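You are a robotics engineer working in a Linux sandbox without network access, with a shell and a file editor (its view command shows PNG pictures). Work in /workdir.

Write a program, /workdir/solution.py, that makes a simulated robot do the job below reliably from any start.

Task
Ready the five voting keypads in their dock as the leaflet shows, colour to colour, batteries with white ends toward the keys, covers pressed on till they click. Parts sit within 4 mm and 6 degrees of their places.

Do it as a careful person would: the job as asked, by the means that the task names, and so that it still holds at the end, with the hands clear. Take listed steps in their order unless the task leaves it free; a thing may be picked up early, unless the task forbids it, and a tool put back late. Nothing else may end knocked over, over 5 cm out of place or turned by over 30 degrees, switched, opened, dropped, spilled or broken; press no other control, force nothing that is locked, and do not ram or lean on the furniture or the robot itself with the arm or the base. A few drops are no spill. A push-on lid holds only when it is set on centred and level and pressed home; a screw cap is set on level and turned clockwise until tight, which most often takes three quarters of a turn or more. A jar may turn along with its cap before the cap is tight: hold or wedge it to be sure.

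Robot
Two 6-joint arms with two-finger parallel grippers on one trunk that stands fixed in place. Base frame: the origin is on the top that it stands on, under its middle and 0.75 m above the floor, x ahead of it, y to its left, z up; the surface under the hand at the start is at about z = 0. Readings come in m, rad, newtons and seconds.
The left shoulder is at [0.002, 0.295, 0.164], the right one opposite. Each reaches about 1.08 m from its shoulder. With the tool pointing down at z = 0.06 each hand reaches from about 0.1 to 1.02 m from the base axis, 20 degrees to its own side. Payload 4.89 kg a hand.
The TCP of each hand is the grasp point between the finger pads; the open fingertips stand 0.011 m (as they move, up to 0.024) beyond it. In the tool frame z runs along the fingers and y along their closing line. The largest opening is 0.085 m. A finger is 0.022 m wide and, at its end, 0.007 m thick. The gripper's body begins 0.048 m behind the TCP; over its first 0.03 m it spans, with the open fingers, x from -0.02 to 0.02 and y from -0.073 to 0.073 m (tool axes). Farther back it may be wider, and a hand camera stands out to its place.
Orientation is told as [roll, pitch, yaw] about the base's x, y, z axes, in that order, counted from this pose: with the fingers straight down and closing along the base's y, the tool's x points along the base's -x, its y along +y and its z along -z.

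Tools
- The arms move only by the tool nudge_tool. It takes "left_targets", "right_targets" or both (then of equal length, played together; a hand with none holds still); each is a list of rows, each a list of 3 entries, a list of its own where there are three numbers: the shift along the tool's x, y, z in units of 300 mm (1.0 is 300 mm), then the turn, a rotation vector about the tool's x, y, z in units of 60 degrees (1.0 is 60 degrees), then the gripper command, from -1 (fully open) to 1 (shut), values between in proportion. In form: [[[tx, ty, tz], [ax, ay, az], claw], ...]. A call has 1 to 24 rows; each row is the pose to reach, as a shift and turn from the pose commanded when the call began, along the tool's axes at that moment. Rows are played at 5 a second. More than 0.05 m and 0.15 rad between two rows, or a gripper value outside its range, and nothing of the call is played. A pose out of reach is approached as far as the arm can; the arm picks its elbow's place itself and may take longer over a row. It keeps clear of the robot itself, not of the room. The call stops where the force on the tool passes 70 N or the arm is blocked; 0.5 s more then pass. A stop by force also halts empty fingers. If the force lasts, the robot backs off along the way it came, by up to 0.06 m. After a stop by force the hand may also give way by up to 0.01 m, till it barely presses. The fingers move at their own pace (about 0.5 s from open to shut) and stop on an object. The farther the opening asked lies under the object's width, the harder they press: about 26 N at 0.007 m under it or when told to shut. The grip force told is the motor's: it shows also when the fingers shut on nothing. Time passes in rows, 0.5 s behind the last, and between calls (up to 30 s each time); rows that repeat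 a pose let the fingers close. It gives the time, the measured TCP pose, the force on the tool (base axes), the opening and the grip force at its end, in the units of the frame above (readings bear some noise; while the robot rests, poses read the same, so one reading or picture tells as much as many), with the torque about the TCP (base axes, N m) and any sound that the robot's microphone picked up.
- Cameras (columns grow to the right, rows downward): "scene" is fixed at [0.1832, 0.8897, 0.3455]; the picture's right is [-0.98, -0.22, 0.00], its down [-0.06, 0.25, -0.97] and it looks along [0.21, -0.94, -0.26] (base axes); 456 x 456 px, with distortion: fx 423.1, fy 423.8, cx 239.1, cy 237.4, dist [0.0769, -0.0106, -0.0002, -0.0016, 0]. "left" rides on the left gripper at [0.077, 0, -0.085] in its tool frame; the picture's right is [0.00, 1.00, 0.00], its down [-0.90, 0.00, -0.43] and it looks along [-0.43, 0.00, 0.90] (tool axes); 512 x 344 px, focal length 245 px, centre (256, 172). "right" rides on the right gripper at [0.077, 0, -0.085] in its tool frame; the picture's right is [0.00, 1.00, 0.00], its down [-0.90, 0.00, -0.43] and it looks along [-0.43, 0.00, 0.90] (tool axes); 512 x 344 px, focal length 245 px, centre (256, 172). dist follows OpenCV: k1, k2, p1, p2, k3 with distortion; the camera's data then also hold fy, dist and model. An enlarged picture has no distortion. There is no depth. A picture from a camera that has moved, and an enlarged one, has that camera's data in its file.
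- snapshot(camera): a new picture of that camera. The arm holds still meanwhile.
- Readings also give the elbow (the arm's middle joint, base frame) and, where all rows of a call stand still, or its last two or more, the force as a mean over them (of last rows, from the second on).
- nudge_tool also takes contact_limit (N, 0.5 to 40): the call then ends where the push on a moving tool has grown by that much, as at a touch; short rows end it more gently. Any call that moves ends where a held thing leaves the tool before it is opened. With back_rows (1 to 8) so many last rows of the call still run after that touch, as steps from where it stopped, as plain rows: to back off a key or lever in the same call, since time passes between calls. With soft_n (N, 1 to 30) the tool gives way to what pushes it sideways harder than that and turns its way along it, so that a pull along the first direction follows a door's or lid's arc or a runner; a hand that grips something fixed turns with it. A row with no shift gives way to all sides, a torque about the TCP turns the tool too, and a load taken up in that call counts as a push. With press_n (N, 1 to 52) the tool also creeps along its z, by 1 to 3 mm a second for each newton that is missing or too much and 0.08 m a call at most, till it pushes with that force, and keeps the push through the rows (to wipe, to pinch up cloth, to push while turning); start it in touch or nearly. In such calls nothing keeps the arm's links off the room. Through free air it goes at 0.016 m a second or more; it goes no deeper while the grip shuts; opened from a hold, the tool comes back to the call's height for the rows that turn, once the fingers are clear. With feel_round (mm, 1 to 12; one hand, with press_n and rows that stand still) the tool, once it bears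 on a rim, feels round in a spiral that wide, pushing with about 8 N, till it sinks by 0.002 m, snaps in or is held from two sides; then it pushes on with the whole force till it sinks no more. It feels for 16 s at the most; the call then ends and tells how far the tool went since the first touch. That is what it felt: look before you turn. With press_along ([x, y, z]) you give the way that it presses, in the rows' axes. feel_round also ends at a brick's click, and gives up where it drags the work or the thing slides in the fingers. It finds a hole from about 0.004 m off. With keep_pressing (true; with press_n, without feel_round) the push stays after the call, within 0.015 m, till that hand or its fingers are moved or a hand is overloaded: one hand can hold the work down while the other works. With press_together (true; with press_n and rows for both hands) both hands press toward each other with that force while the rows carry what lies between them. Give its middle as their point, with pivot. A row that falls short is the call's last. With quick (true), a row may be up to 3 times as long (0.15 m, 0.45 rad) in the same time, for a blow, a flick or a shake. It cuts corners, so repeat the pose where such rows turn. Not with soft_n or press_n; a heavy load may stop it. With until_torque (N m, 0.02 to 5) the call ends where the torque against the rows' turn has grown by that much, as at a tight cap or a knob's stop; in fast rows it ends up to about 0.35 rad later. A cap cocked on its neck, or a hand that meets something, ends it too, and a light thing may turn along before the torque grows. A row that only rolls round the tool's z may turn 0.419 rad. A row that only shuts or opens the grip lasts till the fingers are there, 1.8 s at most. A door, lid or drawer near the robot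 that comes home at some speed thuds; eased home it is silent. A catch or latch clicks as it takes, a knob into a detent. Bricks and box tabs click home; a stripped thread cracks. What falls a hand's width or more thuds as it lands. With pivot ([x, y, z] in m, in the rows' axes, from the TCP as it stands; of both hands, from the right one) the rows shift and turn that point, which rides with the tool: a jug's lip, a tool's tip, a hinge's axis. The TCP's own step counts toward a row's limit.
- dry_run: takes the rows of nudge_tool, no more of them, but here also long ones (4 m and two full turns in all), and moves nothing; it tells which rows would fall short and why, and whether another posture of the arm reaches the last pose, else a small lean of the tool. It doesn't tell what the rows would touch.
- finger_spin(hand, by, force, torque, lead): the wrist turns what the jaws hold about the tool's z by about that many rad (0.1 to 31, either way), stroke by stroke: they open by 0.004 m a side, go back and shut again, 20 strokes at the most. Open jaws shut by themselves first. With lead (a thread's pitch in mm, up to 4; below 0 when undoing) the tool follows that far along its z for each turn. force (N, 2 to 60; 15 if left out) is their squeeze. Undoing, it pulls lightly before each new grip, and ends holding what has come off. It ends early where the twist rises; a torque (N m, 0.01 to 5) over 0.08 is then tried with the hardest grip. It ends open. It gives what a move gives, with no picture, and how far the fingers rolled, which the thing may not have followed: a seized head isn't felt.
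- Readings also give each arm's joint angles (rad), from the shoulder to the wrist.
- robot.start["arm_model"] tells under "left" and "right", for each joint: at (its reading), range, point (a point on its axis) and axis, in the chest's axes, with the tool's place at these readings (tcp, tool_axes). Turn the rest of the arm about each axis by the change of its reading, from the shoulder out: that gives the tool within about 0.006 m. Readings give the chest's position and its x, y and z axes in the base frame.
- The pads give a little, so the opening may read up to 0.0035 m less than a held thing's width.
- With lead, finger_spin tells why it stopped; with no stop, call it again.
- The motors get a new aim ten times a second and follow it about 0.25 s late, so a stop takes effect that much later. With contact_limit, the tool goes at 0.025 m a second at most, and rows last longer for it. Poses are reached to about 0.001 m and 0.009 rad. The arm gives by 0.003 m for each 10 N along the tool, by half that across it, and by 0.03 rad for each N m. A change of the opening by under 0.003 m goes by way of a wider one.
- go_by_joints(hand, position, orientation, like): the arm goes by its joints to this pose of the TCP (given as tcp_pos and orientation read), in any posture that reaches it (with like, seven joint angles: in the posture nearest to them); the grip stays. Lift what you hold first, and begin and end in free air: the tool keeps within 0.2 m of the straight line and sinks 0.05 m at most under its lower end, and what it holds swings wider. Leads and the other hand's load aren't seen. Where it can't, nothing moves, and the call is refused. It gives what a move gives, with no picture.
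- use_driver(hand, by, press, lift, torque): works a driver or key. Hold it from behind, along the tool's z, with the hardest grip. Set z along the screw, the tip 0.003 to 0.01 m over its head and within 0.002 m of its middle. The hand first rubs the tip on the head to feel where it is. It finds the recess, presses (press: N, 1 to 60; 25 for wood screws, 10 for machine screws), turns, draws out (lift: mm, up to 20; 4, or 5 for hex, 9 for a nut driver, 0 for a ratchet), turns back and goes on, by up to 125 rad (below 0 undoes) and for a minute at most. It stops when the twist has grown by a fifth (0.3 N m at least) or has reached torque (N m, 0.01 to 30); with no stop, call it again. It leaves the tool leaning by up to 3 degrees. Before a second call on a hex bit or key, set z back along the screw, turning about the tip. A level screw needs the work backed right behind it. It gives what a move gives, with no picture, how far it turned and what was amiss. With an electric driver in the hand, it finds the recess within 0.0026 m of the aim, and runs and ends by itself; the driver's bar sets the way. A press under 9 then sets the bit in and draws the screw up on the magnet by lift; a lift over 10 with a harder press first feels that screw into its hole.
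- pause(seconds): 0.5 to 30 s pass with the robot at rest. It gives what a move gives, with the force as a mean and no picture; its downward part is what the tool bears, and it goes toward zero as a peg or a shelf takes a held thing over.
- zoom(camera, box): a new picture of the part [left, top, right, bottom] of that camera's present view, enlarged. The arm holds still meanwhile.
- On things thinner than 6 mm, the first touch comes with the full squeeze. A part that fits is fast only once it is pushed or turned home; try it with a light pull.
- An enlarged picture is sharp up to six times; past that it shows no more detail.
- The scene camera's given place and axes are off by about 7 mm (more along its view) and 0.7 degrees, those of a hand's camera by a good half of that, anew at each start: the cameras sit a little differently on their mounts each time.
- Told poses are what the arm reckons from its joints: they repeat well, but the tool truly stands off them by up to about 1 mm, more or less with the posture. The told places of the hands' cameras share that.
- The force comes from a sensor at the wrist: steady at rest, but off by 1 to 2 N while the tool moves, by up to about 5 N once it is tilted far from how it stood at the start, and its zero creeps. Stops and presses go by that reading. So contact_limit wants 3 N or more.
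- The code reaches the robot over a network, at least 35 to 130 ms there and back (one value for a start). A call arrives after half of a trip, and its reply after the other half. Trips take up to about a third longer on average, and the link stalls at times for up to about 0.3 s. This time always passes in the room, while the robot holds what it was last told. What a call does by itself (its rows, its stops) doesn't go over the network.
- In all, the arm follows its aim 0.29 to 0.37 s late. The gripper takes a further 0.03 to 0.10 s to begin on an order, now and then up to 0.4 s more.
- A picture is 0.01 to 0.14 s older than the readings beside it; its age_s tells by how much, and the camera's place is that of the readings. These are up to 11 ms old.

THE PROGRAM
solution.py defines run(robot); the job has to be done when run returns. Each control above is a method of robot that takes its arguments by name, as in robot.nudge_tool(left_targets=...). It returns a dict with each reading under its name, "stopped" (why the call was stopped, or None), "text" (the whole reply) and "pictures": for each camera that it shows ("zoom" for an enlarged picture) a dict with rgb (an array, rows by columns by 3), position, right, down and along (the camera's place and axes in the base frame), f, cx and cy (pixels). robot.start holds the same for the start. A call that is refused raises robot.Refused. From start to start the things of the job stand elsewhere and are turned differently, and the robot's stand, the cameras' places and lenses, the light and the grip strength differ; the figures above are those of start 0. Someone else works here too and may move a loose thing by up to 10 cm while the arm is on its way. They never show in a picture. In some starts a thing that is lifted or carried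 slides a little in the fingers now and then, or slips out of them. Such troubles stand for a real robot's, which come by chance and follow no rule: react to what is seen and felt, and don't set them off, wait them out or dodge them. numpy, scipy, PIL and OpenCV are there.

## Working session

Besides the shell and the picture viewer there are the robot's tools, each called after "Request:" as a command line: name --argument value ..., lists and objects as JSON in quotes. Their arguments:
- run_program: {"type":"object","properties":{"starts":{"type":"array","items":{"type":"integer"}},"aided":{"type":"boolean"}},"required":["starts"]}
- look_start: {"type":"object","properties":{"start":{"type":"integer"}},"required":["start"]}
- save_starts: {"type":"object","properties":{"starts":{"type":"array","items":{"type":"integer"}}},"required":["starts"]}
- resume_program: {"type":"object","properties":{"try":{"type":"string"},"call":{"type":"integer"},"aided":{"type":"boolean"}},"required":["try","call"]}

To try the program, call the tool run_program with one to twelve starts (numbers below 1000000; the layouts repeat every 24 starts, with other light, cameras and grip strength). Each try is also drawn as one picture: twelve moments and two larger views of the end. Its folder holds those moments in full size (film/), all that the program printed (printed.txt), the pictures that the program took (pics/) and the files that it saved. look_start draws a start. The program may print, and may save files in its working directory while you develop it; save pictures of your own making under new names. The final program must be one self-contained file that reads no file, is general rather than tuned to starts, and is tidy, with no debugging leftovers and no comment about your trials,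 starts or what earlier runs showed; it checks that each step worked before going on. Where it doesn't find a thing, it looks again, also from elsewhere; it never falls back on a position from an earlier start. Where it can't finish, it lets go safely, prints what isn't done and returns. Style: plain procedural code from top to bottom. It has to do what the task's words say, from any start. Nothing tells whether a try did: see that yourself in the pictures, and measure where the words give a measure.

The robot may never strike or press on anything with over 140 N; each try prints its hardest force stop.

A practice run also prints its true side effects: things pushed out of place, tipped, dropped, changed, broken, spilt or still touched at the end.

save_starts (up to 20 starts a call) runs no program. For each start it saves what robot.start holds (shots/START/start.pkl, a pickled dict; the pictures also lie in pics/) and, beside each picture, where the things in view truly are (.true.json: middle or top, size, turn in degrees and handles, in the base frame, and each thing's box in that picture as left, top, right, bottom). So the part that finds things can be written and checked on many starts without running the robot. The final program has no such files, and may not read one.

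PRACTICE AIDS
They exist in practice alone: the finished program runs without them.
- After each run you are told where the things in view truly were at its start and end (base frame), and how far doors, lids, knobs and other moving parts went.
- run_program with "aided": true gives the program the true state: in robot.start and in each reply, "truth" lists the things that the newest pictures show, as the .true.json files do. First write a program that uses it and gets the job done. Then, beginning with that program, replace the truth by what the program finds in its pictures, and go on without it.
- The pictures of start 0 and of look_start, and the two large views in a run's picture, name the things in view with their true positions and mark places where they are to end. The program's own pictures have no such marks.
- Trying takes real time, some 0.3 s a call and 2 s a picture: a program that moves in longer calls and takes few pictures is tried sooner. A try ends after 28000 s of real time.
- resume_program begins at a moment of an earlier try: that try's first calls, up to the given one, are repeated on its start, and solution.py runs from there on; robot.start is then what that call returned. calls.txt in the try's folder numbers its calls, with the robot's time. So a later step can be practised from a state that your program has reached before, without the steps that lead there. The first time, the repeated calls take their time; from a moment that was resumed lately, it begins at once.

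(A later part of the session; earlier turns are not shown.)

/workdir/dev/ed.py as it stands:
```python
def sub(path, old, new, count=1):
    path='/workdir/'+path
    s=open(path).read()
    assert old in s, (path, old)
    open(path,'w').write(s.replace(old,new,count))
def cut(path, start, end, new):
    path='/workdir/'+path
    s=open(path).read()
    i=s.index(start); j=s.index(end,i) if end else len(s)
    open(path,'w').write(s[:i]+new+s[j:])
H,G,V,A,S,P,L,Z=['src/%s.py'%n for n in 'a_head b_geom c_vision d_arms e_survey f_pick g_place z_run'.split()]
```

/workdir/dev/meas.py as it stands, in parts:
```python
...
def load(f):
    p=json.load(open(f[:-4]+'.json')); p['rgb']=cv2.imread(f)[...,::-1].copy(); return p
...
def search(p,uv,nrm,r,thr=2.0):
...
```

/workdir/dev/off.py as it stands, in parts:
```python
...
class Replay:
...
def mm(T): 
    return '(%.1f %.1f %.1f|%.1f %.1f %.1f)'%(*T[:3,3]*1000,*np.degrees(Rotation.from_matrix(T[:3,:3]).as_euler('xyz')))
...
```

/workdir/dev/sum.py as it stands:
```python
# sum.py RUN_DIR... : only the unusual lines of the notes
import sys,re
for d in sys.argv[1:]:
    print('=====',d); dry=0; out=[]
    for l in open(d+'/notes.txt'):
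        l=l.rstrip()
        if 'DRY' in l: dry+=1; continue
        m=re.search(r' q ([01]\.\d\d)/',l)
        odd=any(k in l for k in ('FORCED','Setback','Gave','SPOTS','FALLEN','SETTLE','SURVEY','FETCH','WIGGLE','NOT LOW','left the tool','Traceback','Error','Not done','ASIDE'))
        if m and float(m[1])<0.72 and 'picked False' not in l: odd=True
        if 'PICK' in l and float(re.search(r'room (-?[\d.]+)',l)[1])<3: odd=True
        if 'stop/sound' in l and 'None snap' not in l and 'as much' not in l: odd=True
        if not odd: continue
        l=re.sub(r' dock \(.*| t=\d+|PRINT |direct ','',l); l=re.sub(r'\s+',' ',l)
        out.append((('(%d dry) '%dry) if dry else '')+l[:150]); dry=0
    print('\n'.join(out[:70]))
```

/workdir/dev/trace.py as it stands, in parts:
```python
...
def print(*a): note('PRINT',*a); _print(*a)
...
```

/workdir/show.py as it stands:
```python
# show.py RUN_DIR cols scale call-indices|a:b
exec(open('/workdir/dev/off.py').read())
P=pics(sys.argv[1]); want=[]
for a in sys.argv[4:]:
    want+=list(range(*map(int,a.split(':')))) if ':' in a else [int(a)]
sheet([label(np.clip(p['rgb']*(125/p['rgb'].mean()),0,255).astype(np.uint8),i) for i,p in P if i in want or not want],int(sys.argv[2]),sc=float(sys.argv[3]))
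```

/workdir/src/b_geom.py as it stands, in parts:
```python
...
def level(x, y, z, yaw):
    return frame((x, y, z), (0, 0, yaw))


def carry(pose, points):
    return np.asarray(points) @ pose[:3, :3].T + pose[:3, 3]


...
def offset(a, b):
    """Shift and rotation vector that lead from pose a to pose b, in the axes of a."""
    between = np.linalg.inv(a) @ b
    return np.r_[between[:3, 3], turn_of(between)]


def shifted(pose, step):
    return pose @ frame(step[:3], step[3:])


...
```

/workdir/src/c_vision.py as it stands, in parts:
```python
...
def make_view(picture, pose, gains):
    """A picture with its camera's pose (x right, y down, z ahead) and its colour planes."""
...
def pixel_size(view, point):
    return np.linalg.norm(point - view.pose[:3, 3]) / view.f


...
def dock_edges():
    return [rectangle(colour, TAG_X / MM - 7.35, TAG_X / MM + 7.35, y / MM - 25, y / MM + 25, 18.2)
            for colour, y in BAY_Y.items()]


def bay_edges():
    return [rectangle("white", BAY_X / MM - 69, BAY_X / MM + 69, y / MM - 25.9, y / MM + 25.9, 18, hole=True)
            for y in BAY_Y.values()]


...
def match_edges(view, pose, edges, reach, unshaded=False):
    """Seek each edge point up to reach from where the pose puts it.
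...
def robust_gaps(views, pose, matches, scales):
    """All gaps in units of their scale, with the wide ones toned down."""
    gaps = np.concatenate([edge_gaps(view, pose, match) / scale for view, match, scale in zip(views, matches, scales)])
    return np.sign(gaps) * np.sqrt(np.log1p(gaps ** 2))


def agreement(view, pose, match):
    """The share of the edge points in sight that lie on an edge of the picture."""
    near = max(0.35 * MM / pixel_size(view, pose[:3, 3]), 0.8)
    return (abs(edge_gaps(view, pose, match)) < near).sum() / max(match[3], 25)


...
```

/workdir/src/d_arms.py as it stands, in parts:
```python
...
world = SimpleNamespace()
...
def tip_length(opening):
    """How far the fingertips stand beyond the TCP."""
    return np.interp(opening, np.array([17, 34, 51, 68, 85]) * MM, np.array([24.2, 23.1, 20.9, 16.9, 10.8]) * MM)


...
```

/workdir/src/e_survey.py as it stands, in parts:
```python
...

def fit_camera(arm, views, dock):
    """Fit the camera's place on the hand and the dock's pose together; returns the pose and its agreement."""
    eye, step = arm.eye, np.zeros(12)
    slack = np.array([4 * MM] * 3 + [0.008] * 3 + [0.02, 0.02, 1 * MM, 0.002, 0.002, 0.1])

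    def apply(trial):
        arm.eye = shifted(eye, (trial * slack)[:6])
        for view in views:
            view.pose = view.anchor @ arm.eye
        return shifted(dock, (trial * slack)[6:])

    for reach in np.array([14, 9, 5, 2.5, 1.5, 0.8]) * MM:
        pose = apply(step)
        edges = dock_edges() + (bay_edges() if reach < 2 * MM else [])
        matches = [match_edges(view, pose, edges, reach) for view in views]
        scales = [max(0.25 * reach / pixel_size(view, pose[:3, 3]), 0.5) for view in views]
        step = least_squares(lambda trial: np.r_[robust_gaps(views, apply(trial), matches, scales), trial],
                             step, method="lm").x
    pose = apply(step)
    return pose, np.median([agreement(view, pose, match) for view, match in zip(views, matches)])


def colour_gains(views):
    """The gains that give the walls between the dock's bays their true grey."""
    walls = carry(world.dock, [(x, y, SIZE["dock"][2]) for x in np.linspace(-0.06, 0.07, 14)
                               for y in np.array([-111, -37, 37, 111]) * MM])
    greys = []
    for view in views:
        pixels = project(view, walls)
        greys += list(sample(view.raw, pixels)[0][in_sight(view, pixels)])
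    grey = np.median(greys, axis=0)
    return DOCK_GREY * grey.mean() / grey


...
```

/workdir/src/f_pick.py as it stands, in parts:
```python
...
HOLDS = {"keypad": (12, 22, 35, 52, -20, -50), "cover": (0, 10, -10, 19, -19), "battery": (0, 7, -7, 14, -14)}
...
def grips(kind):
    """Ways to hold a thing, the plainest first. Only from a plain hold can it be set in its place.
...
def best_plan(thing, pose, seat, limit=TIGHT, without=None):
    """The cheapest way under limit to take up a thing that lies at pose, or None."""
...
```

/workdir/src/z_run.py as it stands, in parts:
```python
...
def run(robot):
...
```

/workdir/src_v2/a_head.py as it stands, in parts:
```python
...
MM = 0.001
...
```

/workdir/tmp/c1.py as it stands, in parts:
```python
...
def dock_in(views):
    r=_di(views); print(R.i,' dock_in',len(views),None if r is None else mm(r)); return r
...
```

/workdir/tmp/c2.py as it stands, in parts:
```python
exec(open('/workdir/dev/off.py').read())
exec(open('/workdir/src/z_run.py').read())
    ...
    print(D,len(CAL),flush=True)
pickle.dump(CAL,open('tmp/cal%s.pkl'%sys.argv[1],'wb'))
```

```bash
cd /workdir; cat > tmp/e2.py <<'EOF'
import sys; sys.path.insert(0,'/workdir/dev')
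from ed import *
cut(S,'def fit_camera(arm, views, dock):','def colour_gains','''def fit_camera(arm, views, dock):
    """Fit the camera's place on the hand and the dock's pose together; returns the pose and its agreement.

    The edges are first sought where each view on its own puts the dock, since the views do not agree yet.
    """
    eye, step = arm.eye, np.zeros(12)
    slack = np.array([4 * MM] * 3 + [0.008] * 3 + [0.02, 0.02, 1 * MM, 0.002, 0.002, 0.1])

    def apply(trial):
        arm.eye = shifted(eye, (trial * slack)[:6])
        for view in views:
            view.pose = view.anchor @ arm.eye
        return shifted(dock, (trial * slack)[6:])

    guesses = [dock_in([view]) for view in views]
    for reach in np.array([12, 9, 5, 2.5, 1.5, 0.8]) * MM:
        edges = dock_edges() + (bay_edges() if reach < 2 * MM else [])
        matches = [match_edges(view, dock, [], reach) if guess is None else match_edges(view, guess, edges, reach)
                   for view, guess in zip(views, guesses)]
        scales = [max(0.25 * reach / pixel_size(view, dock[:3, 3]), 0.5) for view in views]
        step = least_squares(lambda trial: np.r_[robust_gaps(views, apply(trial), matches, scales), trial],
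                             step, method="lm").x
        guesses = [apply(step)] * len(views)
    return guesses[0], np.median([agreement(view, guesses[0], match) for view, match in zip(views, matches)])


''')
EOF
python3 tmp/e2.py
cat > tmp/c3.py <<'EOF'
import sys
exec(open('/workdir/dev/off.py').read())
new=fit_camera
s=open('/workdir/src_v2/e_survey.py').read(); exec(s[s.index('def fit_camera'):s.index('def colour_gains')].replace('fit_camera','old'))
rng=np.random.default_rng(1)
for D,name,eye0,eye1,dock,vs in pickle.load(open('tmp/cal%s.pkl'%sys.argv[1],'rb')):
    views=[]
    for raw,f,c,anchor,h in vs:
        v=make_view(dict(rgb=raw,f=f,cx=c[0]+.5,cy=c[1]+.5),anchor@eye0,1); v.anchor=anchor; v.hidden=np.unpackbits(h)[:v.hue.size].reshape(v.hue.shape).copy(); views.append(v)
    out=[]
    for k in range(4):
        d=rng.normal(size=6); d[:3]*=0.015/np.linalg.norm(d[:3]); d[3:]*=0.018/np.linalg.norm(d[3:])
        e=eye0 if k==0 else shifted(eye1,d)
        for f in (old,new):
            arm=SimpleNamespace(eye=e)
            for v in views: v.pose=v.anchor@e
            own=sum(dock_in([v]) is not None for v in views)
            rough=dock_in(views)
            if rough is None: out.append('none'); continue
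            p,q=f(arm,views,rough)
            out.append('%s%.2f/%.1f'%('' if f is old else '>',q,np.linalg.norm(offset(eye1,arm.eye)[:3])*1000))
        out.append('(%d) '%own)
    print(D[9:],name[0],len(views),' '.join(out),flush=True)
EOF
(OMP_NUM_THREADS=1 timeout 570 python3 tmp/c3.py 0 > tmp/o0 2>&1 &  OMP_NUM_THREADS=1 timeout 570 python3 tmp/c3.py 1 > tmp/o1 2>&1; wait); cat tmp/o0 tmp/o1
```

```text
start122 r 6 0.99/0.0 >0.99/0.0 (6)  0.40/13.4 >0.99/0.0 (6)  0.35/13.5 >0.99/0.0 (6)  0.99/0.0 >0.99/0.0 (6) 
start122 l 6 1.00/0.0 >0.99/0.0 (6)  0.37/13.4 >1.00/0.0 (6)  0.37/13.6 >1.00/0.0 (6)  0.38/13.6 >0.99/0.0 (6) 
start127 r 6 0.98/0.0 >0.98/0.0 (6)  0.99/0.0 >0.98/0.0 (6)  0.98/0.0 >0.98/0.0 (6)  0.98/0.0 >0.98/0.0 (6) 
start127 l 6 0.98/0.0 >0.98/0.0 (6)  0.98/0.0 >0.98/0.0 (6)  0.45/12.7 >0.98/0.0 (6)  0.98/0.0 >0.98/0.0 (6) 
start130 r 6 0.99/0.0 >0.99/0.0 (6)  0.43/12.7 >0.99/0.0 (6)  0.99/0.0 >0.99/0.0 (6)  0.99/0.0 >0.99/0.0 (6) 
start130 l 6 0.98/0.0 >0.98/0.0 (6)  0.97/0.0 >0.98/0.0 (6)  0.40/12.4 >0.98/0.0 (6)  0.22/18.5 >0.98/0.0 (6) 
start134 r 6 0.99/0.0 >0.99/0.0 (6)  0.98/0.0 >0.98/0.0 (6)  0.99/0.0 >0.99/0.0 (6)  0.99/0.0 >0.99/0.0 (6) 
start134 l 6 0.96/0.0 >0.96/0.0 (6)  0.96/0.0 >0.96/0.0 (6)  0.96/0.0 >0.96/0.0 (6)  0.96/0.0 >0.96/0.0 (6) 
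start136 r 6 0.99/0.0 >0.99/0.0 (6)  0.99/0.0 >0.99/0.0 (6)  0.99/0.0 >0.99/0.0 (6)  0.99/0.0 >0.99/0.0 (6) 
start136 l 6 1.00/0.0 >1.00/0.0 (6)  1.00/0.0 >1.00/0.0 (6)  0.35/13.8 >1.00/0.0 (6)  1.00/0.0 >1.00/0.0 (6) 
start139 r 6 0.99/0.0 >0.99/0.0 (6)  0.33/18.9 >0.99/0.0 (6)  0.99/0.0 >0.99/0.0 (6)  0.99/0.0 >0.99/0.0 (6) 
start139 l 6 0.98/0.0 >0.98/0.0 (6)  0.97/0.0 >0.98/0.0 (6)  0.98/0.0 >0.97/0.0 (6)  0.97/0.0 >0.97/0.0 (6) 
start144 r 6 0.97/0.0 >0.97/0.0 (6)  0.97/0.0 >0.97/0.0 (6)  0.97/0.0 >0.97/0.0 (6)  0.97/0.0 >0.97/0.0 (6) 
start144 l 6 1.00/0.0 >1.00/0.0 (6)  0.36/12.2 >1.00/0.0 (6)  1.00/0.0 >1.00/0.0 (6)  0.41/13.3 >1.00/0.0 (6) 
start148 r 6 0.99/0.0 >0.99/0.0 (6)  0.36/14.6 >0.99/0.0 (6)  0.37/7.2 >0.99/0.0 (6)  0.99/0.0 >0.99/0.0 (6) 
start148 l 6 1.00/0.0 >0.99/0.0 (6)  0.37/13.7 >0.99/0.0 (6)  0.99/0.0 >0.99/0.0 (6)  0.39/12.6 >0.99/0.0 (6) 
start150 r 6 0.94/0.0 >0.94/0.0 (6)  0.39/12.7 >0.94/0.0 (6)  0.94/0.0 >0.94/0.0 (6)  0.94/0.0 >0.94/0.0 (6) 
start150 l 6 0.99/0.0 >0.99/0.0 (6)  0.39/13.0 >0.99/0.0 (6)  0.99/0.0 >0.99/0.0 (6)  0.37/13.7 >0.99/0.0 (6) 
start155 r 6 1.00/0.0 >1.00/0.0 (6)  1.00/0.0 >1.00/0.0 (6)  1.00/0.0 >1.00/0.0 (6)  1.00/0.0 >1.00/0.0 (6) 
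start155 l 6 0.97/0.0 >0.97/0.0 (6)  0.96/0.0 >0.97/0.0 (6)  0.97/0.0 >0.97/0.0 (6)  0.40/13.2 >0.97/0.0 (6) 
start161 r 6 0.98/0.0 >0.98/0.0 (6)  0.42/13.9 >0.98/0.0 (6)  0.42/13.7 >0.98/0.0 (6)  0.98/0.0 >0.98/0.0 (6) 
start161 l 6 0.99/0.0 >0.99/0.0 (6)  0.39/12.4 >0.99/0.0 (6)  0.44/12.9 >0.99/0.0 (6)  0.99/0.0 >0.99/0.0 (6) 
start165 r 6 0.96/0.0 >0.96/0.0 (6)  0.28/8.4 >0.96/0.0 (6)  0.96/0.0 >0.96/0.0 (6)  0.21/18.7 >0.96/0.0 (6) 
start165 l 6 0.97/0.0 >0.97/0.0 (6)  0.98/0.0 >0.97/0.0 (6)  0.97/0.0 >0.97/0.0 (6)  0.39/13.1 >0.98/0.0 (6) 
start123 r 6 0.99/0.0 >0.99/0.0 (6)  0.99/0.0 >0.99/0.0 (6)  0.34/14.6 >0.99/0.0 (6)  0.99/0.0 >0.99/0.0 (6) 
start123 l 6 0.99/0.0 >0.99/0.0 (6)  0.32/13.6 >0.99/0.0 (6)  0.36/14.2 >0.99/0.0 (6)  0.36/14.2 >0.99/0.0 (6) 
start128 r 6 0.97/0.0 >0.96/0.0 (6)  0.97/0.0 >0.97/0.0 (6)  0.97/0.0 >0.97/0.0 (6)  0.97/0.0 >0.97/0.0 (6) 
start128 l 6 1.00/0.0 >1.00/0.0 (6)  1.00/0.0 >1.00/0.0 (6)  0.33/18.6 >1.00/0.0 (6)  1.00/0.0 >1.00/0.0 (6) 
start132 r 6 0.99/0.0 >0.99/0.0 (6)  0.99/0.0 >0.99/0.0 (6)  0.99/0.0 >0.99/0.0 (6)  0.99/0.0 >1.00/0.0 (6) 
start132 l 6 1.00/0.0 >1.00/0.0 (6)  1.00/0.0 >1.00/0.0 (6)  1.00/0.0 >1.00/0.0 (6)  0.19/25.4 >1.00/0.0 (6) 
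start135 r 6 1.00/0.0 >1.00/0.0 (6)  1.00/0.0 >1.00/0.0 (6)  1.00/0.0 >1.00/0.0 (6)  1.00/0.0 >1.00/0.0 (6) 
start135 l 6 0.98/0.0 >0.98/0.0 (6)  0.98/0.0 >0.98/0.0 (6)  0.98/0.0 >0.98/0.0 (6)  0.98/0.0 >0.98/0.0 (6) 
start138 r 6 0.98/0.0 >0.98/0.0 (6)  0.98/0.0 >0.97/0.0 (5)  0.30/13.8 >0.98/0.0 (6)  0.30/12.8 >0.98/0.0 (6) 
start138 l 6 0.99/0.0 >0.99/0.0 (6)  0.99/0.0 >0.99/0.0 (6)  0.37/14.2 >0.99/0.0 (6)  0.99/0.0 >0.99/0.0 (6) 
start142 r 6 0.99/0.0 >0.98/0.0 (6)  0.31/19.1 >0.99/0.0 (6)  0.99/0.0 >0.99/0.0 (6)  0.99/0.0 >0.99/0.0 (6) 
start142 l 6 1.00/0.0 >1.00/0.0 (6)  1.00/0.0 >1.00/0.0 (6)  1.00/0.0 >1.00/0.0 (6)  1.00/0.0 >1.00/0.0 (6) 
start145 r 6 1.00/0.0 >1.00/0.0 (6)  1.00/0.0 >1.00/0.0 (6)  1.00/0.0 >1.00/0.0 (6)  1.00/0.0 >1.00/0.0 (6) 
start145 l 6 0.99/0.0 >0.99/0.0 (6)  0.37/7.4 >0.99/0.0 (6)  0.34/14.2 >0.99/0.0 (6)  0.44/13.4 >0.99/0.0 (6) 
start149 r 6 0.99/0.0 >0.99/0.0 (6)  0.37/14.3 >0.99/0.0 (6)  0.35/7.7 >0.99/0.0 (6)  0.99/0.0 >0.99/0.0 (6) 
start149 l 6 0.98/0.0 >0.98/0.0 (6)  0.34/13.4 >0.98/0.0 (6)  0.37/12.6 >0.98/0.0 (6)  0.37/12.6 >0.98/0.0 (6) 
start153 r 6 0.99/0.0 >0.99/0.0 (6)  0.44/13.2 >0.99/0.0 (6)  0.99/0.0 >0.99/0.0 (6)  0.99/0.0 >0.99/0.0 (6) 
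start153 l 6 1.00/0.0 >1.00/0.0 (6)  0.40/12.6 >1.00/0.0 (6)  1.00/0.0 >1.00/0.0 (6)  0.36/13.6 >1.00/0.0 (6) 
start157 r 6 0.97/0.0 >0.97/0.0 (6)  0.97/0.0 >0.97/0.0 (6)  0.97/0.0 >0.97/0.0 (6)  0.97/0.0 >0.97/0.0 (6) 
start157 l 6 0.97/0.0 >0.97/0.0 (6)  0.97/0.0 >0.97/0.0 (6)  0.97/0.0 >0.97/0.0 (6)  0.43/12.8 >0.97/0.0 (6) 
start164 r 6 0.98/0.0 >0.98/0.0 (6)  0.41/12.9 >0.98/0.0 (6)  0.41/12.7 >0.99/0.0 (6)  0.98/0.0 >0.99/0.0 (6) 
start164 l 6 0.98/0.0 >0.99/0.0 (6)  0.38/12.4 >0.99/0.0 (6)  0.41/13.0 >0.98/0.0 (6)  0.98/0.0 >0.98/0.0 (6) 
start167 r 6 0.94/0.0 >0.94/0.0 (6)  0.37/13.6 >0.94/0.0 (6)  0.94/0.0 >0.94/0.0 (6)  0.21/18.6 >0.94/0.0 (6) 
start167 r 6 0.96/0.0 >0.96/0.0 (6)  0.96/0.0 >0.96/0.0 (6)  0.96/0.0 >0.96/0.0 (6)  0.39/11.7 >0.96/0.0 (6) 
start167 r 6 0.98/0.0 >0.98/0.0 (6)  0.98/0.0 >0.98/0.0 (6)  0.98/0.0 >0.98/0.0 (6)  0.35/14.6 >0.98/0.0 (6) 
start167 l 6 0.98/0.0 >0.98/0.0 (6)  0.98/0.0 >0.97/0.0 (6)  0.26/18.3 >0.98/0.0 (6)  0.98/0.0 >0.98/0.0 (6) 
```

```bash
cd /workdir; cat > tmp/e3.py <<'EOF'
import sys; sys.path.insert(0,'/workdir/dev')
from ed import *
sub(S,'''    guesses = [dock_in([view]) for view in views]
''','''    guesses = [dock if (own := dock_in([view])) is None else own for view in views]
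''')
sub(S,'''        matches = [match_edges(view, dock, [], reach) if guess is None else match_edges(view, guess, edges, reach)
                   for view, guess in zip(views, guesses)]
''','''        matches = [match_edges(view, guess, edges, reach) for view, guess in zip(views, guesses)]
''')
EOF
python3 tmp/e3.py; python3 dev/sum.py runs/021_start* | grep -v WIGGLE | cut -c1-170
```

```text
===== runs/021_start144
[55] SPOTS cover green [[ 636.1 -382.3 20. ]]
[60] FALLEN cover green ('(645.8 -387.7 0.0|0.6 -0.2 10.5)', '0.66') q 0.69/30
[83] Setback: the yellow keypad was not gripped.
[86] SPOTS keypad yellow [[132.44 160.2 20. ]]
[92] FALLEN keypad yellow ('(157.1 114.5 -0.0|0.5 0.1 -55.0)', '0.88') q 0.88/60
[324] stop/sound: stopped in row 1 (right hand): the held thing left the tool; the commanded pose is now the measured one None
[324] Setback: the battery slipped out.
[327] SPOTS battery teal [[500.14 -83.94 20. ]]
[331] FALLEN battery teal ('(504.8 -83.2 19.4|0.0 -0.6 19.3)', '0.57') q 0.63/60
[331] PICK battery -> ('blue', -1) right cost 10.0 room 7.0 FETCH fallen (504.8 -83.2 19.4|0.0 -0.6 19.3) grip (0.0 2.8 30.6|-180.0 -14.3 -90.0)
[338] Setback: the battery was not gripped.
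[340] SPOTS battery teal [[509.47 -85.29 20. ]]
[344] FALLEN battery teal ('(514.0 -85.8 18.9|-0.4 -0.6 13.9)', '0.78') q 0.78/60
[344] PICK battery -> ('blue', -1) right cost 10.2 room 3.9 FETCH fallen (514.0 -85.8 18.9|-0.4 -0.6 13.9) grip (16.8 0.0 31.9|180.0 -11.5 180.0)
[346] PICK battery -> ('blue', -1) right cost 10.5 room 6.3 FETCH fallen (514.2 -85.6 18.2|-0.4 -0.5 13.9) grip (0.0 2.8 30.6|-180.0 -14.3 -90.0)
[352] stop/sound: stopped in row 1 (right hand): the held thing left the tool; the commanded pose is now the measured one None
[352] Setback: the battery slipped out.
[355] SPOTS battery teal [[516.71 -85.35 20. ]]
[359] FALLEN battery teal ('(521.3 -85.5 18.7|0.0 0.1 12.2)', '0.76') q 0.76/60
===== runs/021_start145
(1 dry) [184] stop/sound: stopped in row 8 (right hand): the held thing left the tool; the commanded pose is now the measured one None
[184] Setback: the battery slipped out.
[187] SPOTS battery teal [[ 565.95 -224.66 20. ]
[191] FALLEN battery teal ('(567.5 -218.1 0.0|-0.0 -0.0 91.7)', '1.00') q 1.00/60
[465] PICK blue cover -> ('blue', 0) left cost 8.8 room 7.0 FETCH (191.8 -334.3 2.9|-11.4 2.7 170.0) grip (-2.2 0.0 27.0|180.0 11.5 180.0)
[481] ASIDE
===== runs/021_start148

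===== runs/021_start149
[193] stop/sound: stopped in row 17 (right hand): the held thing left the tool; the commanded pose is now the measured one None
[193] Setback: the battery slipped out.
[196] SPOTS battery teal [[454.88 92.9 20. ]
[200] FALLEN battery teal ('(451.1 100.3 0.2|-0.0 0.2 117.4)', '1.00') q 1.00/60
[336] PICK battery -> ('orange', -1) right cost 8.4 room 5.0 FETCH (532.6 -131.8 -0.0|-0.0 -0.0 -174.3) grip (0.0 -7.5 23.6|180.0 0.0 -90.0)
[342] ASIDE
[406] Setback: the red cover was not gripped.
[408] SPOTS cover red [[ 316.5 -331.42 20. ]]
[412] FALLEN cover red ('(310.6 -332.9 9.4|-0.2 -1.0 -16.4)', '1.00') q 1.00/30
===== runs/021_start150
[117] PICK yellow keypad -> ('yellow', 0) right cost 8.4 room 7.0 FETCH (233.6 484.6 8.1|0.2 0.2 -56.8) grip (14.2 0.0 34.8|180.0 -11.5 180.0)
[132] ASIDE
(8 dry) [354] PICK battery -> ('orange', -1) left cost 7.3 room 1.5 (513.6 -52.0 -0.0|-0.0 -0.0 -176.5) grip (-14.0 0.0 26.8|180.0 0.0 180.0)
===== runs/021_start153
[62] SPOTS cover blue [[ 597.14 -450.55 20. ]]
[67] FALLEN cover blue ('(605.1 -460.3 0.3|-0.8 0.3 -10.9)', '1.00') q 1.00/30
[320] PICK battery -> ('orange', -1) right cost 10.5 room 7.0 FETCH (160.7 -352.3 -0.0|-0.0 -0.0 -50.7) grip (0.0 5.7 26.3|180.0 -28.6 -90.0)
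(1 dry) [323] PICK battery -> ('orange', -1) left cost 11.5 room 7.0 FETCH (160.7 -352.3 -0.0|-0.0 -0.0 -50.7) grip (0.0 2.8 25.7|180.0 14.3 90.0)
[336] ASIDE
===== runs/021_start155
[220] Setback: the battery was not gripped.
[225] SPOTS battery teal [[148.21 11.72 20. ]
[231] FALLEN battery teal ('(149.3 20.2 -0.4|0.0 -2.6 99.6)', '0.98') q 0.98/60
[347] Setback: the battery slipped out.
[348] stop/sound: stopped in row 1 (right hand): the held thing left the tool; the commanded pose is now the measured one None
[348] Setback: the right arm was held up.
[351] SPOTS battery teal [[ 442.67 -464.93 20. ]]
[355] FALLEN battery teal ('(436.5 -467.2 0.1|0.0 0.6 -161.9)', '1.00') q 1.00/60
[452] PICK red cover -> ('red', 0) right cost 7.6 room 7.0 FETCH (279.3 -430.4 4.1|13.5 -1.7 6.9) grip (2.2 0.0 27.0|180.0 -11.5 180.0)
[460] ASIDE
[485] PICK blue cover -> ('blue', 0) left cost 9.1 room 6.3 FETCH (178.7 -252.5 5.0|-16.4 -1.1 86.9) grip (0.0 0.0 22.0|180.0 0.0 -90.0)
[499] ASIDE
===== runs/021_start157
(2 dry) [134] PICK yellow keypad -> ('yellow', 0) right cost 8.4 room 7.0 FETCH (227.6 411.5 8.9|-11.1 -1.9 79.8) grip (12.0 -4.2 32.6|168.5 0.0 180.0)
(1 dry) [136] PICK yellow keypad -> ('yellow', 0) right cost 10.2 room 7.0 FETCH (227.6 411.5 8.9|-11.1 -1.9 79.8) grip (12.0 -4.2 32.6|-168.5 0.0 0.0)
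(1 dry) [138] PICK yellow keypad -> ('yellow', 0) right cost 12.2 room 7.0 FETCH (227.6 411.5 8.9|-11.1 -1.9 79.8) grip (22.0 -4.2 32.6|168.5 0.0 180.0)
(1 dry) [140] PICK yellow keypad -> ('yellow', 0) right cost 12.5 room 7.0 FETCH (227.6 411.5 8.9|-11.1 -1.9 79.8) grip (22.0 -4.2 32.6|-168.5 0.0 0.0)
(1 dry) [142] PICK yellow keypad -> ('yellow', 0) right cost 12.6 room 7.0 FETCH (227.6 411.5 8.9|-11.1 -1.9 79.8) grip (9.8 -4.2 34.4|168.3 11.2 177.7)
(1 dry) [144] PICK yellow keypad -> ('yellow', 0) right cost 12.9 room 7.0 FETCH (227.6 411.5 8.9|-11.1 -1.9 79.8) grip (9.8 -4.2 34.4|-168.3 -11.2 -2.3)
(1 dry) [146] PICK yellow keypad -> ('yellow', 0) right cost 13.0 room 7.0 FETCH (227.6 411.5 8.9|-11.1 -1.9 79.8) grip (12.0 -4.2 24.6|168.5 0.0 180.0)
(1 dry) [148] PICK yellow keypad -> ('yellow', 0) right cost 13.3 room 7.0 FETCH (227.6 411.5 8.9|-11.1 -1.9 79.8) grip (12.0 -4.2 24.6|-168.5 0.0 0.0)
(1 dry) [150] PICK yellow keypad -> ('yellow', 0) right cost 13.3 room 7.0 FETCH (227.6 411.5 8.9|-11.1 -1.9 79.8) grip (35.0 -4.2 32.6|168.5 0.0 180.0)
[158] ASIDE
(1 dry) [452] PICK red cover -> ('red', 0) left cost 8.7 room 7.0 FETCH (226.5 -404.5 -0.1|-0.0 -0.0 163.6) grip (0.0 0.0 20.2|180.0 0.0 -90.0)
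(1 dry) [460] PICK red cover -> ('red', 0) left cost 9.3 room 7.0 FETCH (226.5 -404.5 -0.1|-0.0 -0.0 163.6) grip (0.0 0.0 20.2|180.0 0.0 90.0)
(1 dry) [463] PICK red cover -> ('red', 0) left cost 11.4 room 7.0 FETCH (226.5 -404.5 -0.1|-0.0 -0.0 163.6) grip (0.0 7.5 20.2|180.0 0.0 -90.0)
(1 dry) [465] PICK red cover -> ('red', 0) left cost 11.4 room 7.0 FETCH (226.5 -404.5 -0.1|-0.0 -0.0 163.6) grip (0.0 -7.5 20.2|180.0 0.0 -90.0)
[473] ASIDE
===== runs/021_start161
[322] PICK battery -> ('orange', -1) left cost 9.0 room 7.0 FETCH (137.6 -297.0 -0.0|-0.0 0.0 172.1) grip (-9.8 0.0 28.5|180.0 11.5 180.0)
(1 dry) [329] PICK battery -> ('orange', -1) left cost 9.6 room 7.0 FETCH (137.6 -297.0 -0.0|-0.0 0.0 172.1) grip (-9.8 0.0 28.5|180.0 -11.5 -0.0)
(1 dry) [331] PICK battery -> ('orange', -1) left cost 11.1 room 7.0 FETCH (137.6 -297.0 -0.0|-0.0 0.0 172.1) grip (0.0 -5.0 23.6|180.0 0.0 -90.0)
[340] ASIDE
[434] PICK blue cover -> ('blue', 0) left cost 9.5 room 7.0 FETCH (223.6 -468.5 6.8|-3.2 -7.9 48.1) grip (12.2 -0.0 25.2|180.0 11.5 -0.0)
[448] ASIDE
===== runs/021_start164
[127] PICK yellow keypad -> ('yellow', 0) right cost 8.4 room 7.0 FETCH (224.9 429.5 8.0|0.7 5.5 -162.0) grip (12.0 4.2 32.6|-168.5 0.0 -180.0)
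[137] Setback: the yellow keypad was not gripped.
[144] SPOTS keypad yellow [[227. 497. 20.]]
[150] FALLEN keypad yellow ('(217.2 502.9 -0.2|0.0 -0.1 -179.2)', '0.95') q 0.95/60
[150] PICK yellow keypad -> ('yellow', 0) left cost 9.6 room 6.6 FETCH fallen (217.2 502.9 -0.2|0.0 -0.1 -179.2) grip (7.5 0.0 35.7|180.0 22.9 180.0)
[164] ASIDE
[351] Setback: the battery slipped out.
[353] stop/sound: stopped in row 1 (right hand): the held thing left the tool; the commanded pose is now the measured one None
[353] Setback: the right arm was held up.
[358] SPOTS battery teal [[ 311. -343. 20.]]
[362] FALLEN battery teal ('(309.4 -335.3 9.2|0.0 -3.6 93.5)', '0.73') q 0.80/60
[463] PICK blue cover -> ('blue', 0) right cost 7.2 room 7.0 FETCH (266.8 -453.4 -0.1|-0.0 0.0 155.3) grip (-2.2 0.0 25.2|180.0 11.5 180.0)
[473] ASIDE
===== runs/021_start165
(7 dry) [341] PICK battery -> ('orange', -1) right cost 9.0 room 4.2 FETCH (597.6 -417.8 -0.0|0.0 -0.0 99.3) grip (0.0 -9.5 23.6|180.0 0.0 -90.0)
[348] ASIDE
===== runs/021_start167
[102] Setback: the left camera could not be set by the dock.
[205] Setback: the left camera could not be set by the dock.
[306] dock [ 0.15 -0.62 -0.02 -0.06 -0.01 1.47] q 0.68/2
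```

```bash
cd /workdir; awk -F'[][]' '$2>=312 && $2<=385' runs/021_start144/notes.txt | cut -c1-190; python3 show.py runs/021_start144 3 0.8 325:362
```

```text
[313]    felt [ 0.69  0.21 -7.4 ] [ 1.2 -1.  -0.1] tipz 32.6 touch 
[314]    stop/sound: None snap
[314]    press 14 [0.08 0.82 6.2 ] [-2.4  0.1 12.2] tipz 26.4 snap
[315] PICK battery -> ('blue', -1) right cost 0.3 room 7.0 direct  (574.9 -296.7 8.0|-0.0 -0.0 -126.4) grip (0.0 0.0 28.5|180.0 0.0 180.0) t=562
[320]    felt [-0.07 -0.23 -0.76] [ 1.   0.  -0.1] tipz 13.8  
[322]   picked True [-0.09  0.16  0.05  0.    0.11  3.95] q 1.00/2 w 14.4
[324]    stop/sound: stopped in row 1 (right hand): the held thing left the tool; the commanded pose is now the measured one None
[324] PRINT Setback: the battery slipped out.
[327] REVIEW missing [('battery', 'teal')] dock (445.1 20.2 -0.3|0.0 0.1 -173.4)
[327]  SPOTS battery teal [[500.14 -83.94  20.  ]]
[331]  FALLEN battery teal ('(504.8 -83.2 19.4|0.0 -0.6 19.3)', '0.57') q 0.63/60
[331] PICK battery -> ('blue', -1) right cost 10.0 room 7.0 FETCH fallen (504.8 -83.2 19.4|0.0 -0.6 19.3) grip (0.0 2.8 30.6|-180.0 -14.3 -90.0) t=590
[335]    felt [-0.18 -0.16 -0.55] [-0.1  0.9  0.4] tipz 32.2  
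[338] PRINT Setback: the battery was not gripped.
[340] REVIEW missing [('battery', 'teal')] dock (445.1 20.2 -0.3|0.0 0.1 -173.4)
[340]  SPOTS battery teal [[509.47 -85.29  20.  ]]
[344]  FALLEN battery teal ('(514.0 -85.8 18.9|-0.4 -0.6 13.9)', '0.78') q 0.78/60
[344] PICK battery -> ('blue', -1) right cost 10.2 room 3.9 FETCH fallen (514.0 -85.8 18.9|-0.4 -0.6 13.9) grip (16.8 0.0 31.9|180.0 -11.5 180.0) t=615
[346]   picked False [ 0.2   0.18 -0.72  0.    2.46  0.29] q 0.78/1 
[346] PICK battery -> ('blue', -1) right cost 10.5 room 6.3 FETCH fallen (514.2 -85.6 18.2|-0.4 -0.5 13.9) grip (0.0 2.8 30.6|-180.0 -14.3 -90.0) t=621
[350]    felt [0.32 0.16 0.23] [0.1 0.3 0.8] tipz 30.8  
[352]    stop/sound: stopped in row 1 (right hand): the held thing left the tool; the commanded pose is now the measured one None
[352] PRINT Setback: the battery slipped out.
[355] REVIEW missing [('battery', 'teal')] dock (445.1 20.2 -0.3|0.0 0.1 -173.4)
[355]  SPOTS battery teal [[516.71 -85.35  20.  ]]
[359]  FALLEN battery teal ('(521.3 -85.5 18.7|0.0 0.1 12.2)', '0.76') q 0.76/60
[359] PICK battery -> ('blue', -1) right cost 2.7 room 3.6 direct fallen (521.3 -85.5 18.7|0.0 0.1 12.2) grip (14.0 0.0 26.8|180.0 0.0 180.0) t=643
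[363]    felt [ 0.14  0.64 -0.33] [0.3 0.2 1. ] tipz 21.9  
[365]   picked True [ 0.27  0.39 -0.21 -0.   -0.22 12.59] q 0.82/1 w 14.4
[368]   inhand [  0.26   0.07   0.17   0.   -56.55  -7.46] q 1.00/1
[369]   keypad [ 0.13 -0.32  0.77  1.71  1.95 -3.29] q 1.00/1
[371]    felt [ 0.25 -0.05 -0.45] [ 0.6 -0.4  0.6] tipz 30.0  
[375]    felt [-0.02 -0.43 -7.  ] [ 0.1 -0.3  0.7] tipz 32.2 touch 
[376]    stop/sound: None snap
[376]    press 14 [ 0.37 -0.67  5.8 ] [ 0.4  0.6 13. ] tipz 26.4 snap
[377] PICK battery -> ('orange', -1) right cost 2.3 room 3.0 direct  (433.2 -363.3 8.0|-0.0 -0.0 -86.1) grip (0.0 0.0 28.5|180.0 0.0 180.0) t=675
[382]    felt [ 0.27 -0.11  0.11] [-0.4  0.5  3. ] tipz 12.4  
[384]   picked True [  0.48   0.6    0.02  -0.    -0.07 -12.4 ] q 1.00/2 w 14.4
```

View /workdir/tmp/a.png

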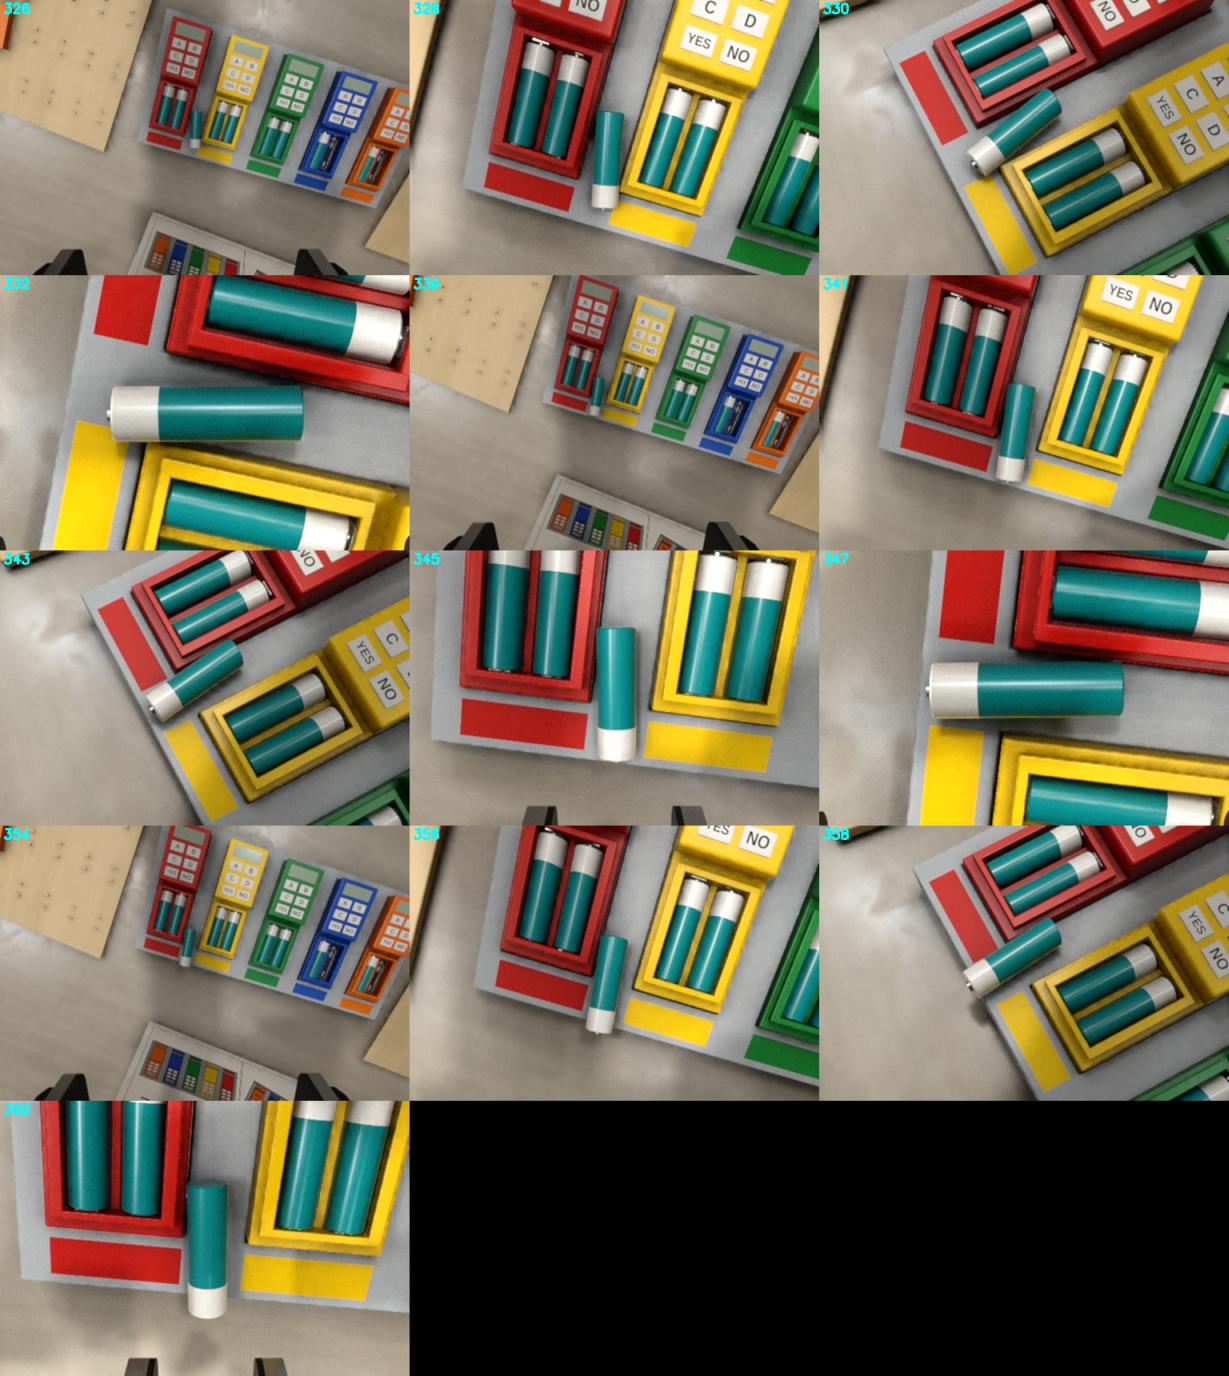

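```bash
cd /workdir; cat > tmp/g1.py <<'EOF'
import glob,re,collections
res=collections.defaultdict(list)
for f in sorted(glob.glob('runs/*/notes.txt')):
    L=open(f).read().split('\n')
    for i,l in enumerate(L):
        m=re.search(r'PICK (battery|\w+ cover|\w+ keypad).*room ([-\d.]+).* grip \(([-\d.]+) ([-\d.]+) ([-\d.]+)\|([-\d.]+) ([-\d.]+) ([-\d.]+)\)',l)
        if not m or f<'runs/012': continue
        out=None
        for k in L[i+1:i+14]:
            if 'PICK' in k or 'picked False' in k: break
            if 'not gripped' in k: out='N'; break
            if 'slipped' in k: out='S'; break
            if 'picked True' in k: out='ok'
            if 'aside at' in k or 'inhand' in k: break
        if out:
            kind=m[1].split()[-1]; end=abs(abs(float(m[8]))-90)<10
            res[kind,'end' if end else 'side',abs(float(m[7])),round(float(m[5]))].append(out+('' if out=='ok' else f[5:8]+'/'+f[14:17]))
for k in sorted(res):
    c=collections.Counter(o if o=='ok' else o[0] for o in res[k]); print(k,dict(c),[o for o in res[k] if o!='ok'] if len(res[k])<20 else '')
EOF
python3 tmp/g1.py
```

```text
('battery', 'end', 0.0, 24) {'ok': 11, 'S': 1} ['S020/127']
('battery', 'end', 0.0, 25) {'ok': 1} []
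('battery', 'end', 0.0, 32) {'N': 3} ['N018/117', 'N018/117', 'N018/117']
('battery', 'end', 11.5, 25) {'ok': 1} []
('battery', 'end', 14.3, 26) {'ok': 2} []
('battery', 'end', 14.3, 31) {'N': 1, 'S': 1} ['N021/144', 'S021/144']
('battery', 'end', 22.9, 26) {'ok': 1} []
('battery', 'side', 0.0, 27) {'ok': 355, 'N': 8, 'S': 18} 
('battery', 'side', 0.0, 28) {'ok': 149, 'N': 1, 'S': 8} 
('battery', 'side', 11.5, 28) {'ok': 4} []
('battery', 'side', 11.5, 30) {'ok': 1} []
('battery', 'side', 11.5, 32) {'N': 1} ['N017/86/']
('cover', 'end', 0.0, 20) {'ok': 5} []
('cover', 'end', 0.0, 22) {'ok': 3} []
('cover', 'side', 0.0, 23) {'ok': 122} 
('cover', 'side', 0.0, 24) {'ok': 23, 'S': 6} 
('cover', 'side', 0.0, 25) {'ok': 81, 'S': 3, 'N': 1} 
('cover', 'side', 0.0, 27) {'N': 4, 'ok': 1, 'S': 1} ['N017/74/', 'N017/74/', 'N017/74/', 'N017/74/', 'S017/81/']
('cover', 'side', 11.5, 25) {'ok': 5} []
('cover', 'side', 11.5, 27) {'ok': 5} []
('cover', 'side', 22.9, 26) {'ok': 2} []
('keypad', 'side', 0.0, 29) {'ok': 2} []
('keypad', 'side', 0.0, 32) {'ok': 70, 'N': 2} 
('keypad', 'side', 0.0, 33) {'ok': 220, 'S': 9, 'N': 5} 
('keypad', 'side', 11.5, 31) {'ok': 1} []
('keypad', 'side', 11.5, 35) {'ok': 2} []
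('keypad', 'side', 22.9, 36) {'ok': 2} []
```

```bash
cd /workdir; cat > tmp/g2.py <<'EOF'
exec(open('/workdir/dev/off.py').read())
exec(open('/workdir/src/z_run.py').read())
R=Replay('runs/021_start144',331)
try: run(R)
except End as e: print('end',e,R.i)
w={k:v for k,v in vars(world).items() if k not in('robot','reply','grips')}
pickle.dump(w,open('tmp/w144.pkl','wb'))
print([(t.kind,t.fallen) for t in world.things if not t.seated])
EOF
OMP_NUM_THREADS=1 timeout 500 python3 tmp/g2.py
cat > tmp/g3.py <<'EOF'
exec(open('/workdir/dev/off.py').read())
vars(world).update(pickle.load(open('tmp/w144.pkl','rb')))
world.grips={k:grips(k) for k in HOLDS}; print({k:len(v) for k,v in world.grips.items()})
b=[t for t in world.things if t.fallen and t.kind=='battery'][0]
def rep(tag,pose):
    t=time.time(); p=best_plan(b,pose,None,np.inf)
    print(tag,'none' if p is None else 'cost %.1f room %.1f %s tipz %.1f'%(p.cost,p.room*1000,mm(p.grip.tool),1000*carry(p.grip.tool,(0,0,tip_length(p.grip.width)))[2]),'%.1fs'%(time.time()-t))
rep('real',b.pose)
for x in (-70,-55,-35,-15,5,35,60):
    for y,yaw in ((0,0),(4.5,0),(0,0.12),(0,0.2)):
        rep('%4d %4.1f %.2f'%(x,y,yaw),world.dock@level(x*MM,(37+y)*MM,0.018,yaw))
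EOF
OMP_NUM_THREADS=1 timeout 500 python3 tmp/g3.py
```

```text
Setback: the yellow keypad was not gripped.
Setback: the left arm was held up.
end diverged at 152: zoom vs dry_run 153
[('cover', False), ('cover', False), ('battery', False), ('cover', False), ('battery', False), ('battery', False), ('battery', False), ('battery', False), ('battery', False), ('battery', False), ('battery', False), ('cover', False), ('battery', False), ('battery', False), ('cover', True)]
{'keypad': 584, 'cover': 320, 'battery': 570}Traceback (most recent call last):
  File "/workdir/tmp/g3.py", line 4, in <module>
    b=[t for t in world.things if t.fallen and t.kind=='battery'][0]
      ~~~~~~~~~~~~~~~~~~~~~~~~~~~~~~~~~~~~~~~~~~~~~~~~~~~~~~~~~~~^^^
IndexError: list index out of range
```

```bash
cd /workdir; cp solution.py tmp/sol021.py; sed -i "s|exec(open('/workdir/src/z_run.py').read())|exec(open('/workdir/tmp/sol021.py').read().split('# ======== dev only')[0])|" tmp/g2.py; OMP_NUM_THREADS=1 timeout 500 python3 tmp/g2.py;  OMP_NUM_THREADS=1 timeout 500 python3 tmp/g3.py
```

```text
Setback: the yellow keypad was not gripped.
Setback: the battery slipped out.
end  331
[('cover', False), ('cover', False), ('cover', False), ('battery', False), ('cover', False), ('cover', True), ('battery', True)]
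{'keypad': 584, 'cover': 320, 'battery': 570}
real cost 10.0 room 7.0 (0.0 2.8 30.6|-180.0 -14.3 -90.0) tipz 10.2 0.9s
 -70  0.0 0.00 cost 6.6 room 4.7 (-7.0 0.0 26.8|180.0 0.0 180.0) tipz 2.6 0.1s
 -70  4.5 0.00 cost 6.6 room 4.7 (-7.0 0.0 26.8|180.0 0.0 180.0) tipz 2.6 0.1s
 -70  0.0 0.12 cost 7.2 room 7.0 (-14.0 0.0 26.8|180.0 0.0 180.0) tipz 2.6 0.1s
 -70  0.0 0.20 cost 7.2 room 7.0 (-14.0 0.0 26.8|180.0 0.0 180.0) tipz 2.6 0.1s
 -55  0.0 0.00 cost 10.0 room 6.4 (-0.0 -2.8 30.6|-180.0 14.3 -90.0) tipz 10.2 1.3s
 -55  4.5 0.00 cost 10.2 room 7.0 (-19.7 0.0 32.6|180.0 22.9 180.0) tipz 10.3 1.5s
 -55  0.0 0.12 cost 10.2 room 6.7 (-19.7 0.0 32.6|180.0 22.9 180.0) tipz 10.3 1.5s
 -55  0.0 0.20 cost 10.6 room 5.0 (-19.7 0.0 32.6|180.0 -22.9 -0.0) tipz 10.3 1.6s
 -35  0.0 0.00 cost 10.0 room 4.7 (-0.0 -2.8 30.6|-180.0 14.3 -90.0) tipz 10.2 1.5s
 -35  4.5 0.00 cost 10.3 room 4.7 (-0.0 -5.3 30.6|-180.0 14.3 -90.0) tipz 10.2 1.7s
 -35  0.0 0.12 cost 11.4 room 3.9 (-0.0 -5.7 28.0|-180.0 28.6 -90.0) tipz 9.6 2.1s
 -35  0.0 0.20 cost 11.5 room 5.0 (-0.0 -5.7 31.2|-180.0 28.6 -90.0) tipz 12.8 2.7s
 -15  0.0 0.00 cost 13.4 room 3.1 (0.0 5.7 31.2|180.0 -28.6 -90.0) tipz 12.8 3.4s
 -15  4.5 0.00 cost 13.7 room 3.0 (0.0 3.2 31.2|180.0 -28.6 -90.0) tipz 12.8 3.3s
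 -15  0.0 0.12 cost 13.5 room 3.1 (0.0 3.2 31.2|180.0 -28.6 -90.0) tipz 12.8 3.0s
 -15  0.0 0.20 cost 14.1 room 3.0 (0.0 0.7 31.2|180.0 -28.6 -90.0) tipz 12.8 3.2s
   5  0.0 0.00 cost 13.4 room 3.1 (0.0 5.7 31.2|180.0 -28.6 -90.0) tipz 12.8 3.2s
   5  4.5 0.00 cost 13.8 room 3.0 (0.0 3.2 31.2|180.0 -28.6 -90.0) tipz 12.8 3.2s
   5  0.0 0.12 cost 13.6 room 3.1 (0.0 3.2 31.2|180.0 -28.6 -90.0) tipz 12.8 3.1s
   5  0.0 0.20 cost 14.1 room 3.0 (0.0 0.7 31.2|180.0 -28.6 -90.0) tipz 12.8 3.3s
  35  0.0 0.00 cost 13.4 room 3.1 (0.0 5.7 31.2|180.0 -28.6 -90.0) tipz 12.8 3.1s
  35  4.5 0.00 cost 13.8 room 3.0 (0.0 3.2 31.2|180.0 -28.6 -90.0) tipz 12.8 3.1s
  35  0.0 0.12 cost 23.3 room 0.1 (0.0 5.7 31.2|180.0 -28.6 -90.0) tipz 12.8 3.2s
  35  0.0 0.20 cost 134.1 room -1.7 (0.0 5.7 31.2|180.0 -28.6 -90.0) tipz 12.8 3.1s
  60  0.0 0.00 cost 13.4 room 3.1 (0.0 5.7 31.2|180.0 -28.6 -90.0) tipz 12.8 2.6s
  60  4.5 0.00 cost 13.7 room 3.0 (0.0 3.2 31.2|180.0 -28.6 -90.0) tipz 12.8 3.0s
  60  0.0 0.12 cost 12.9 room 3.7 (0.0 10.7 31.2|180.0 -28.6 -90.0) tipz 12.8 2.8s
  60  0.0 0.20 cost 13.2 room 3.8 (0.0 13.2 31.2|180.0 -28.6 -90.0) tipz 12.8 2.9s
```

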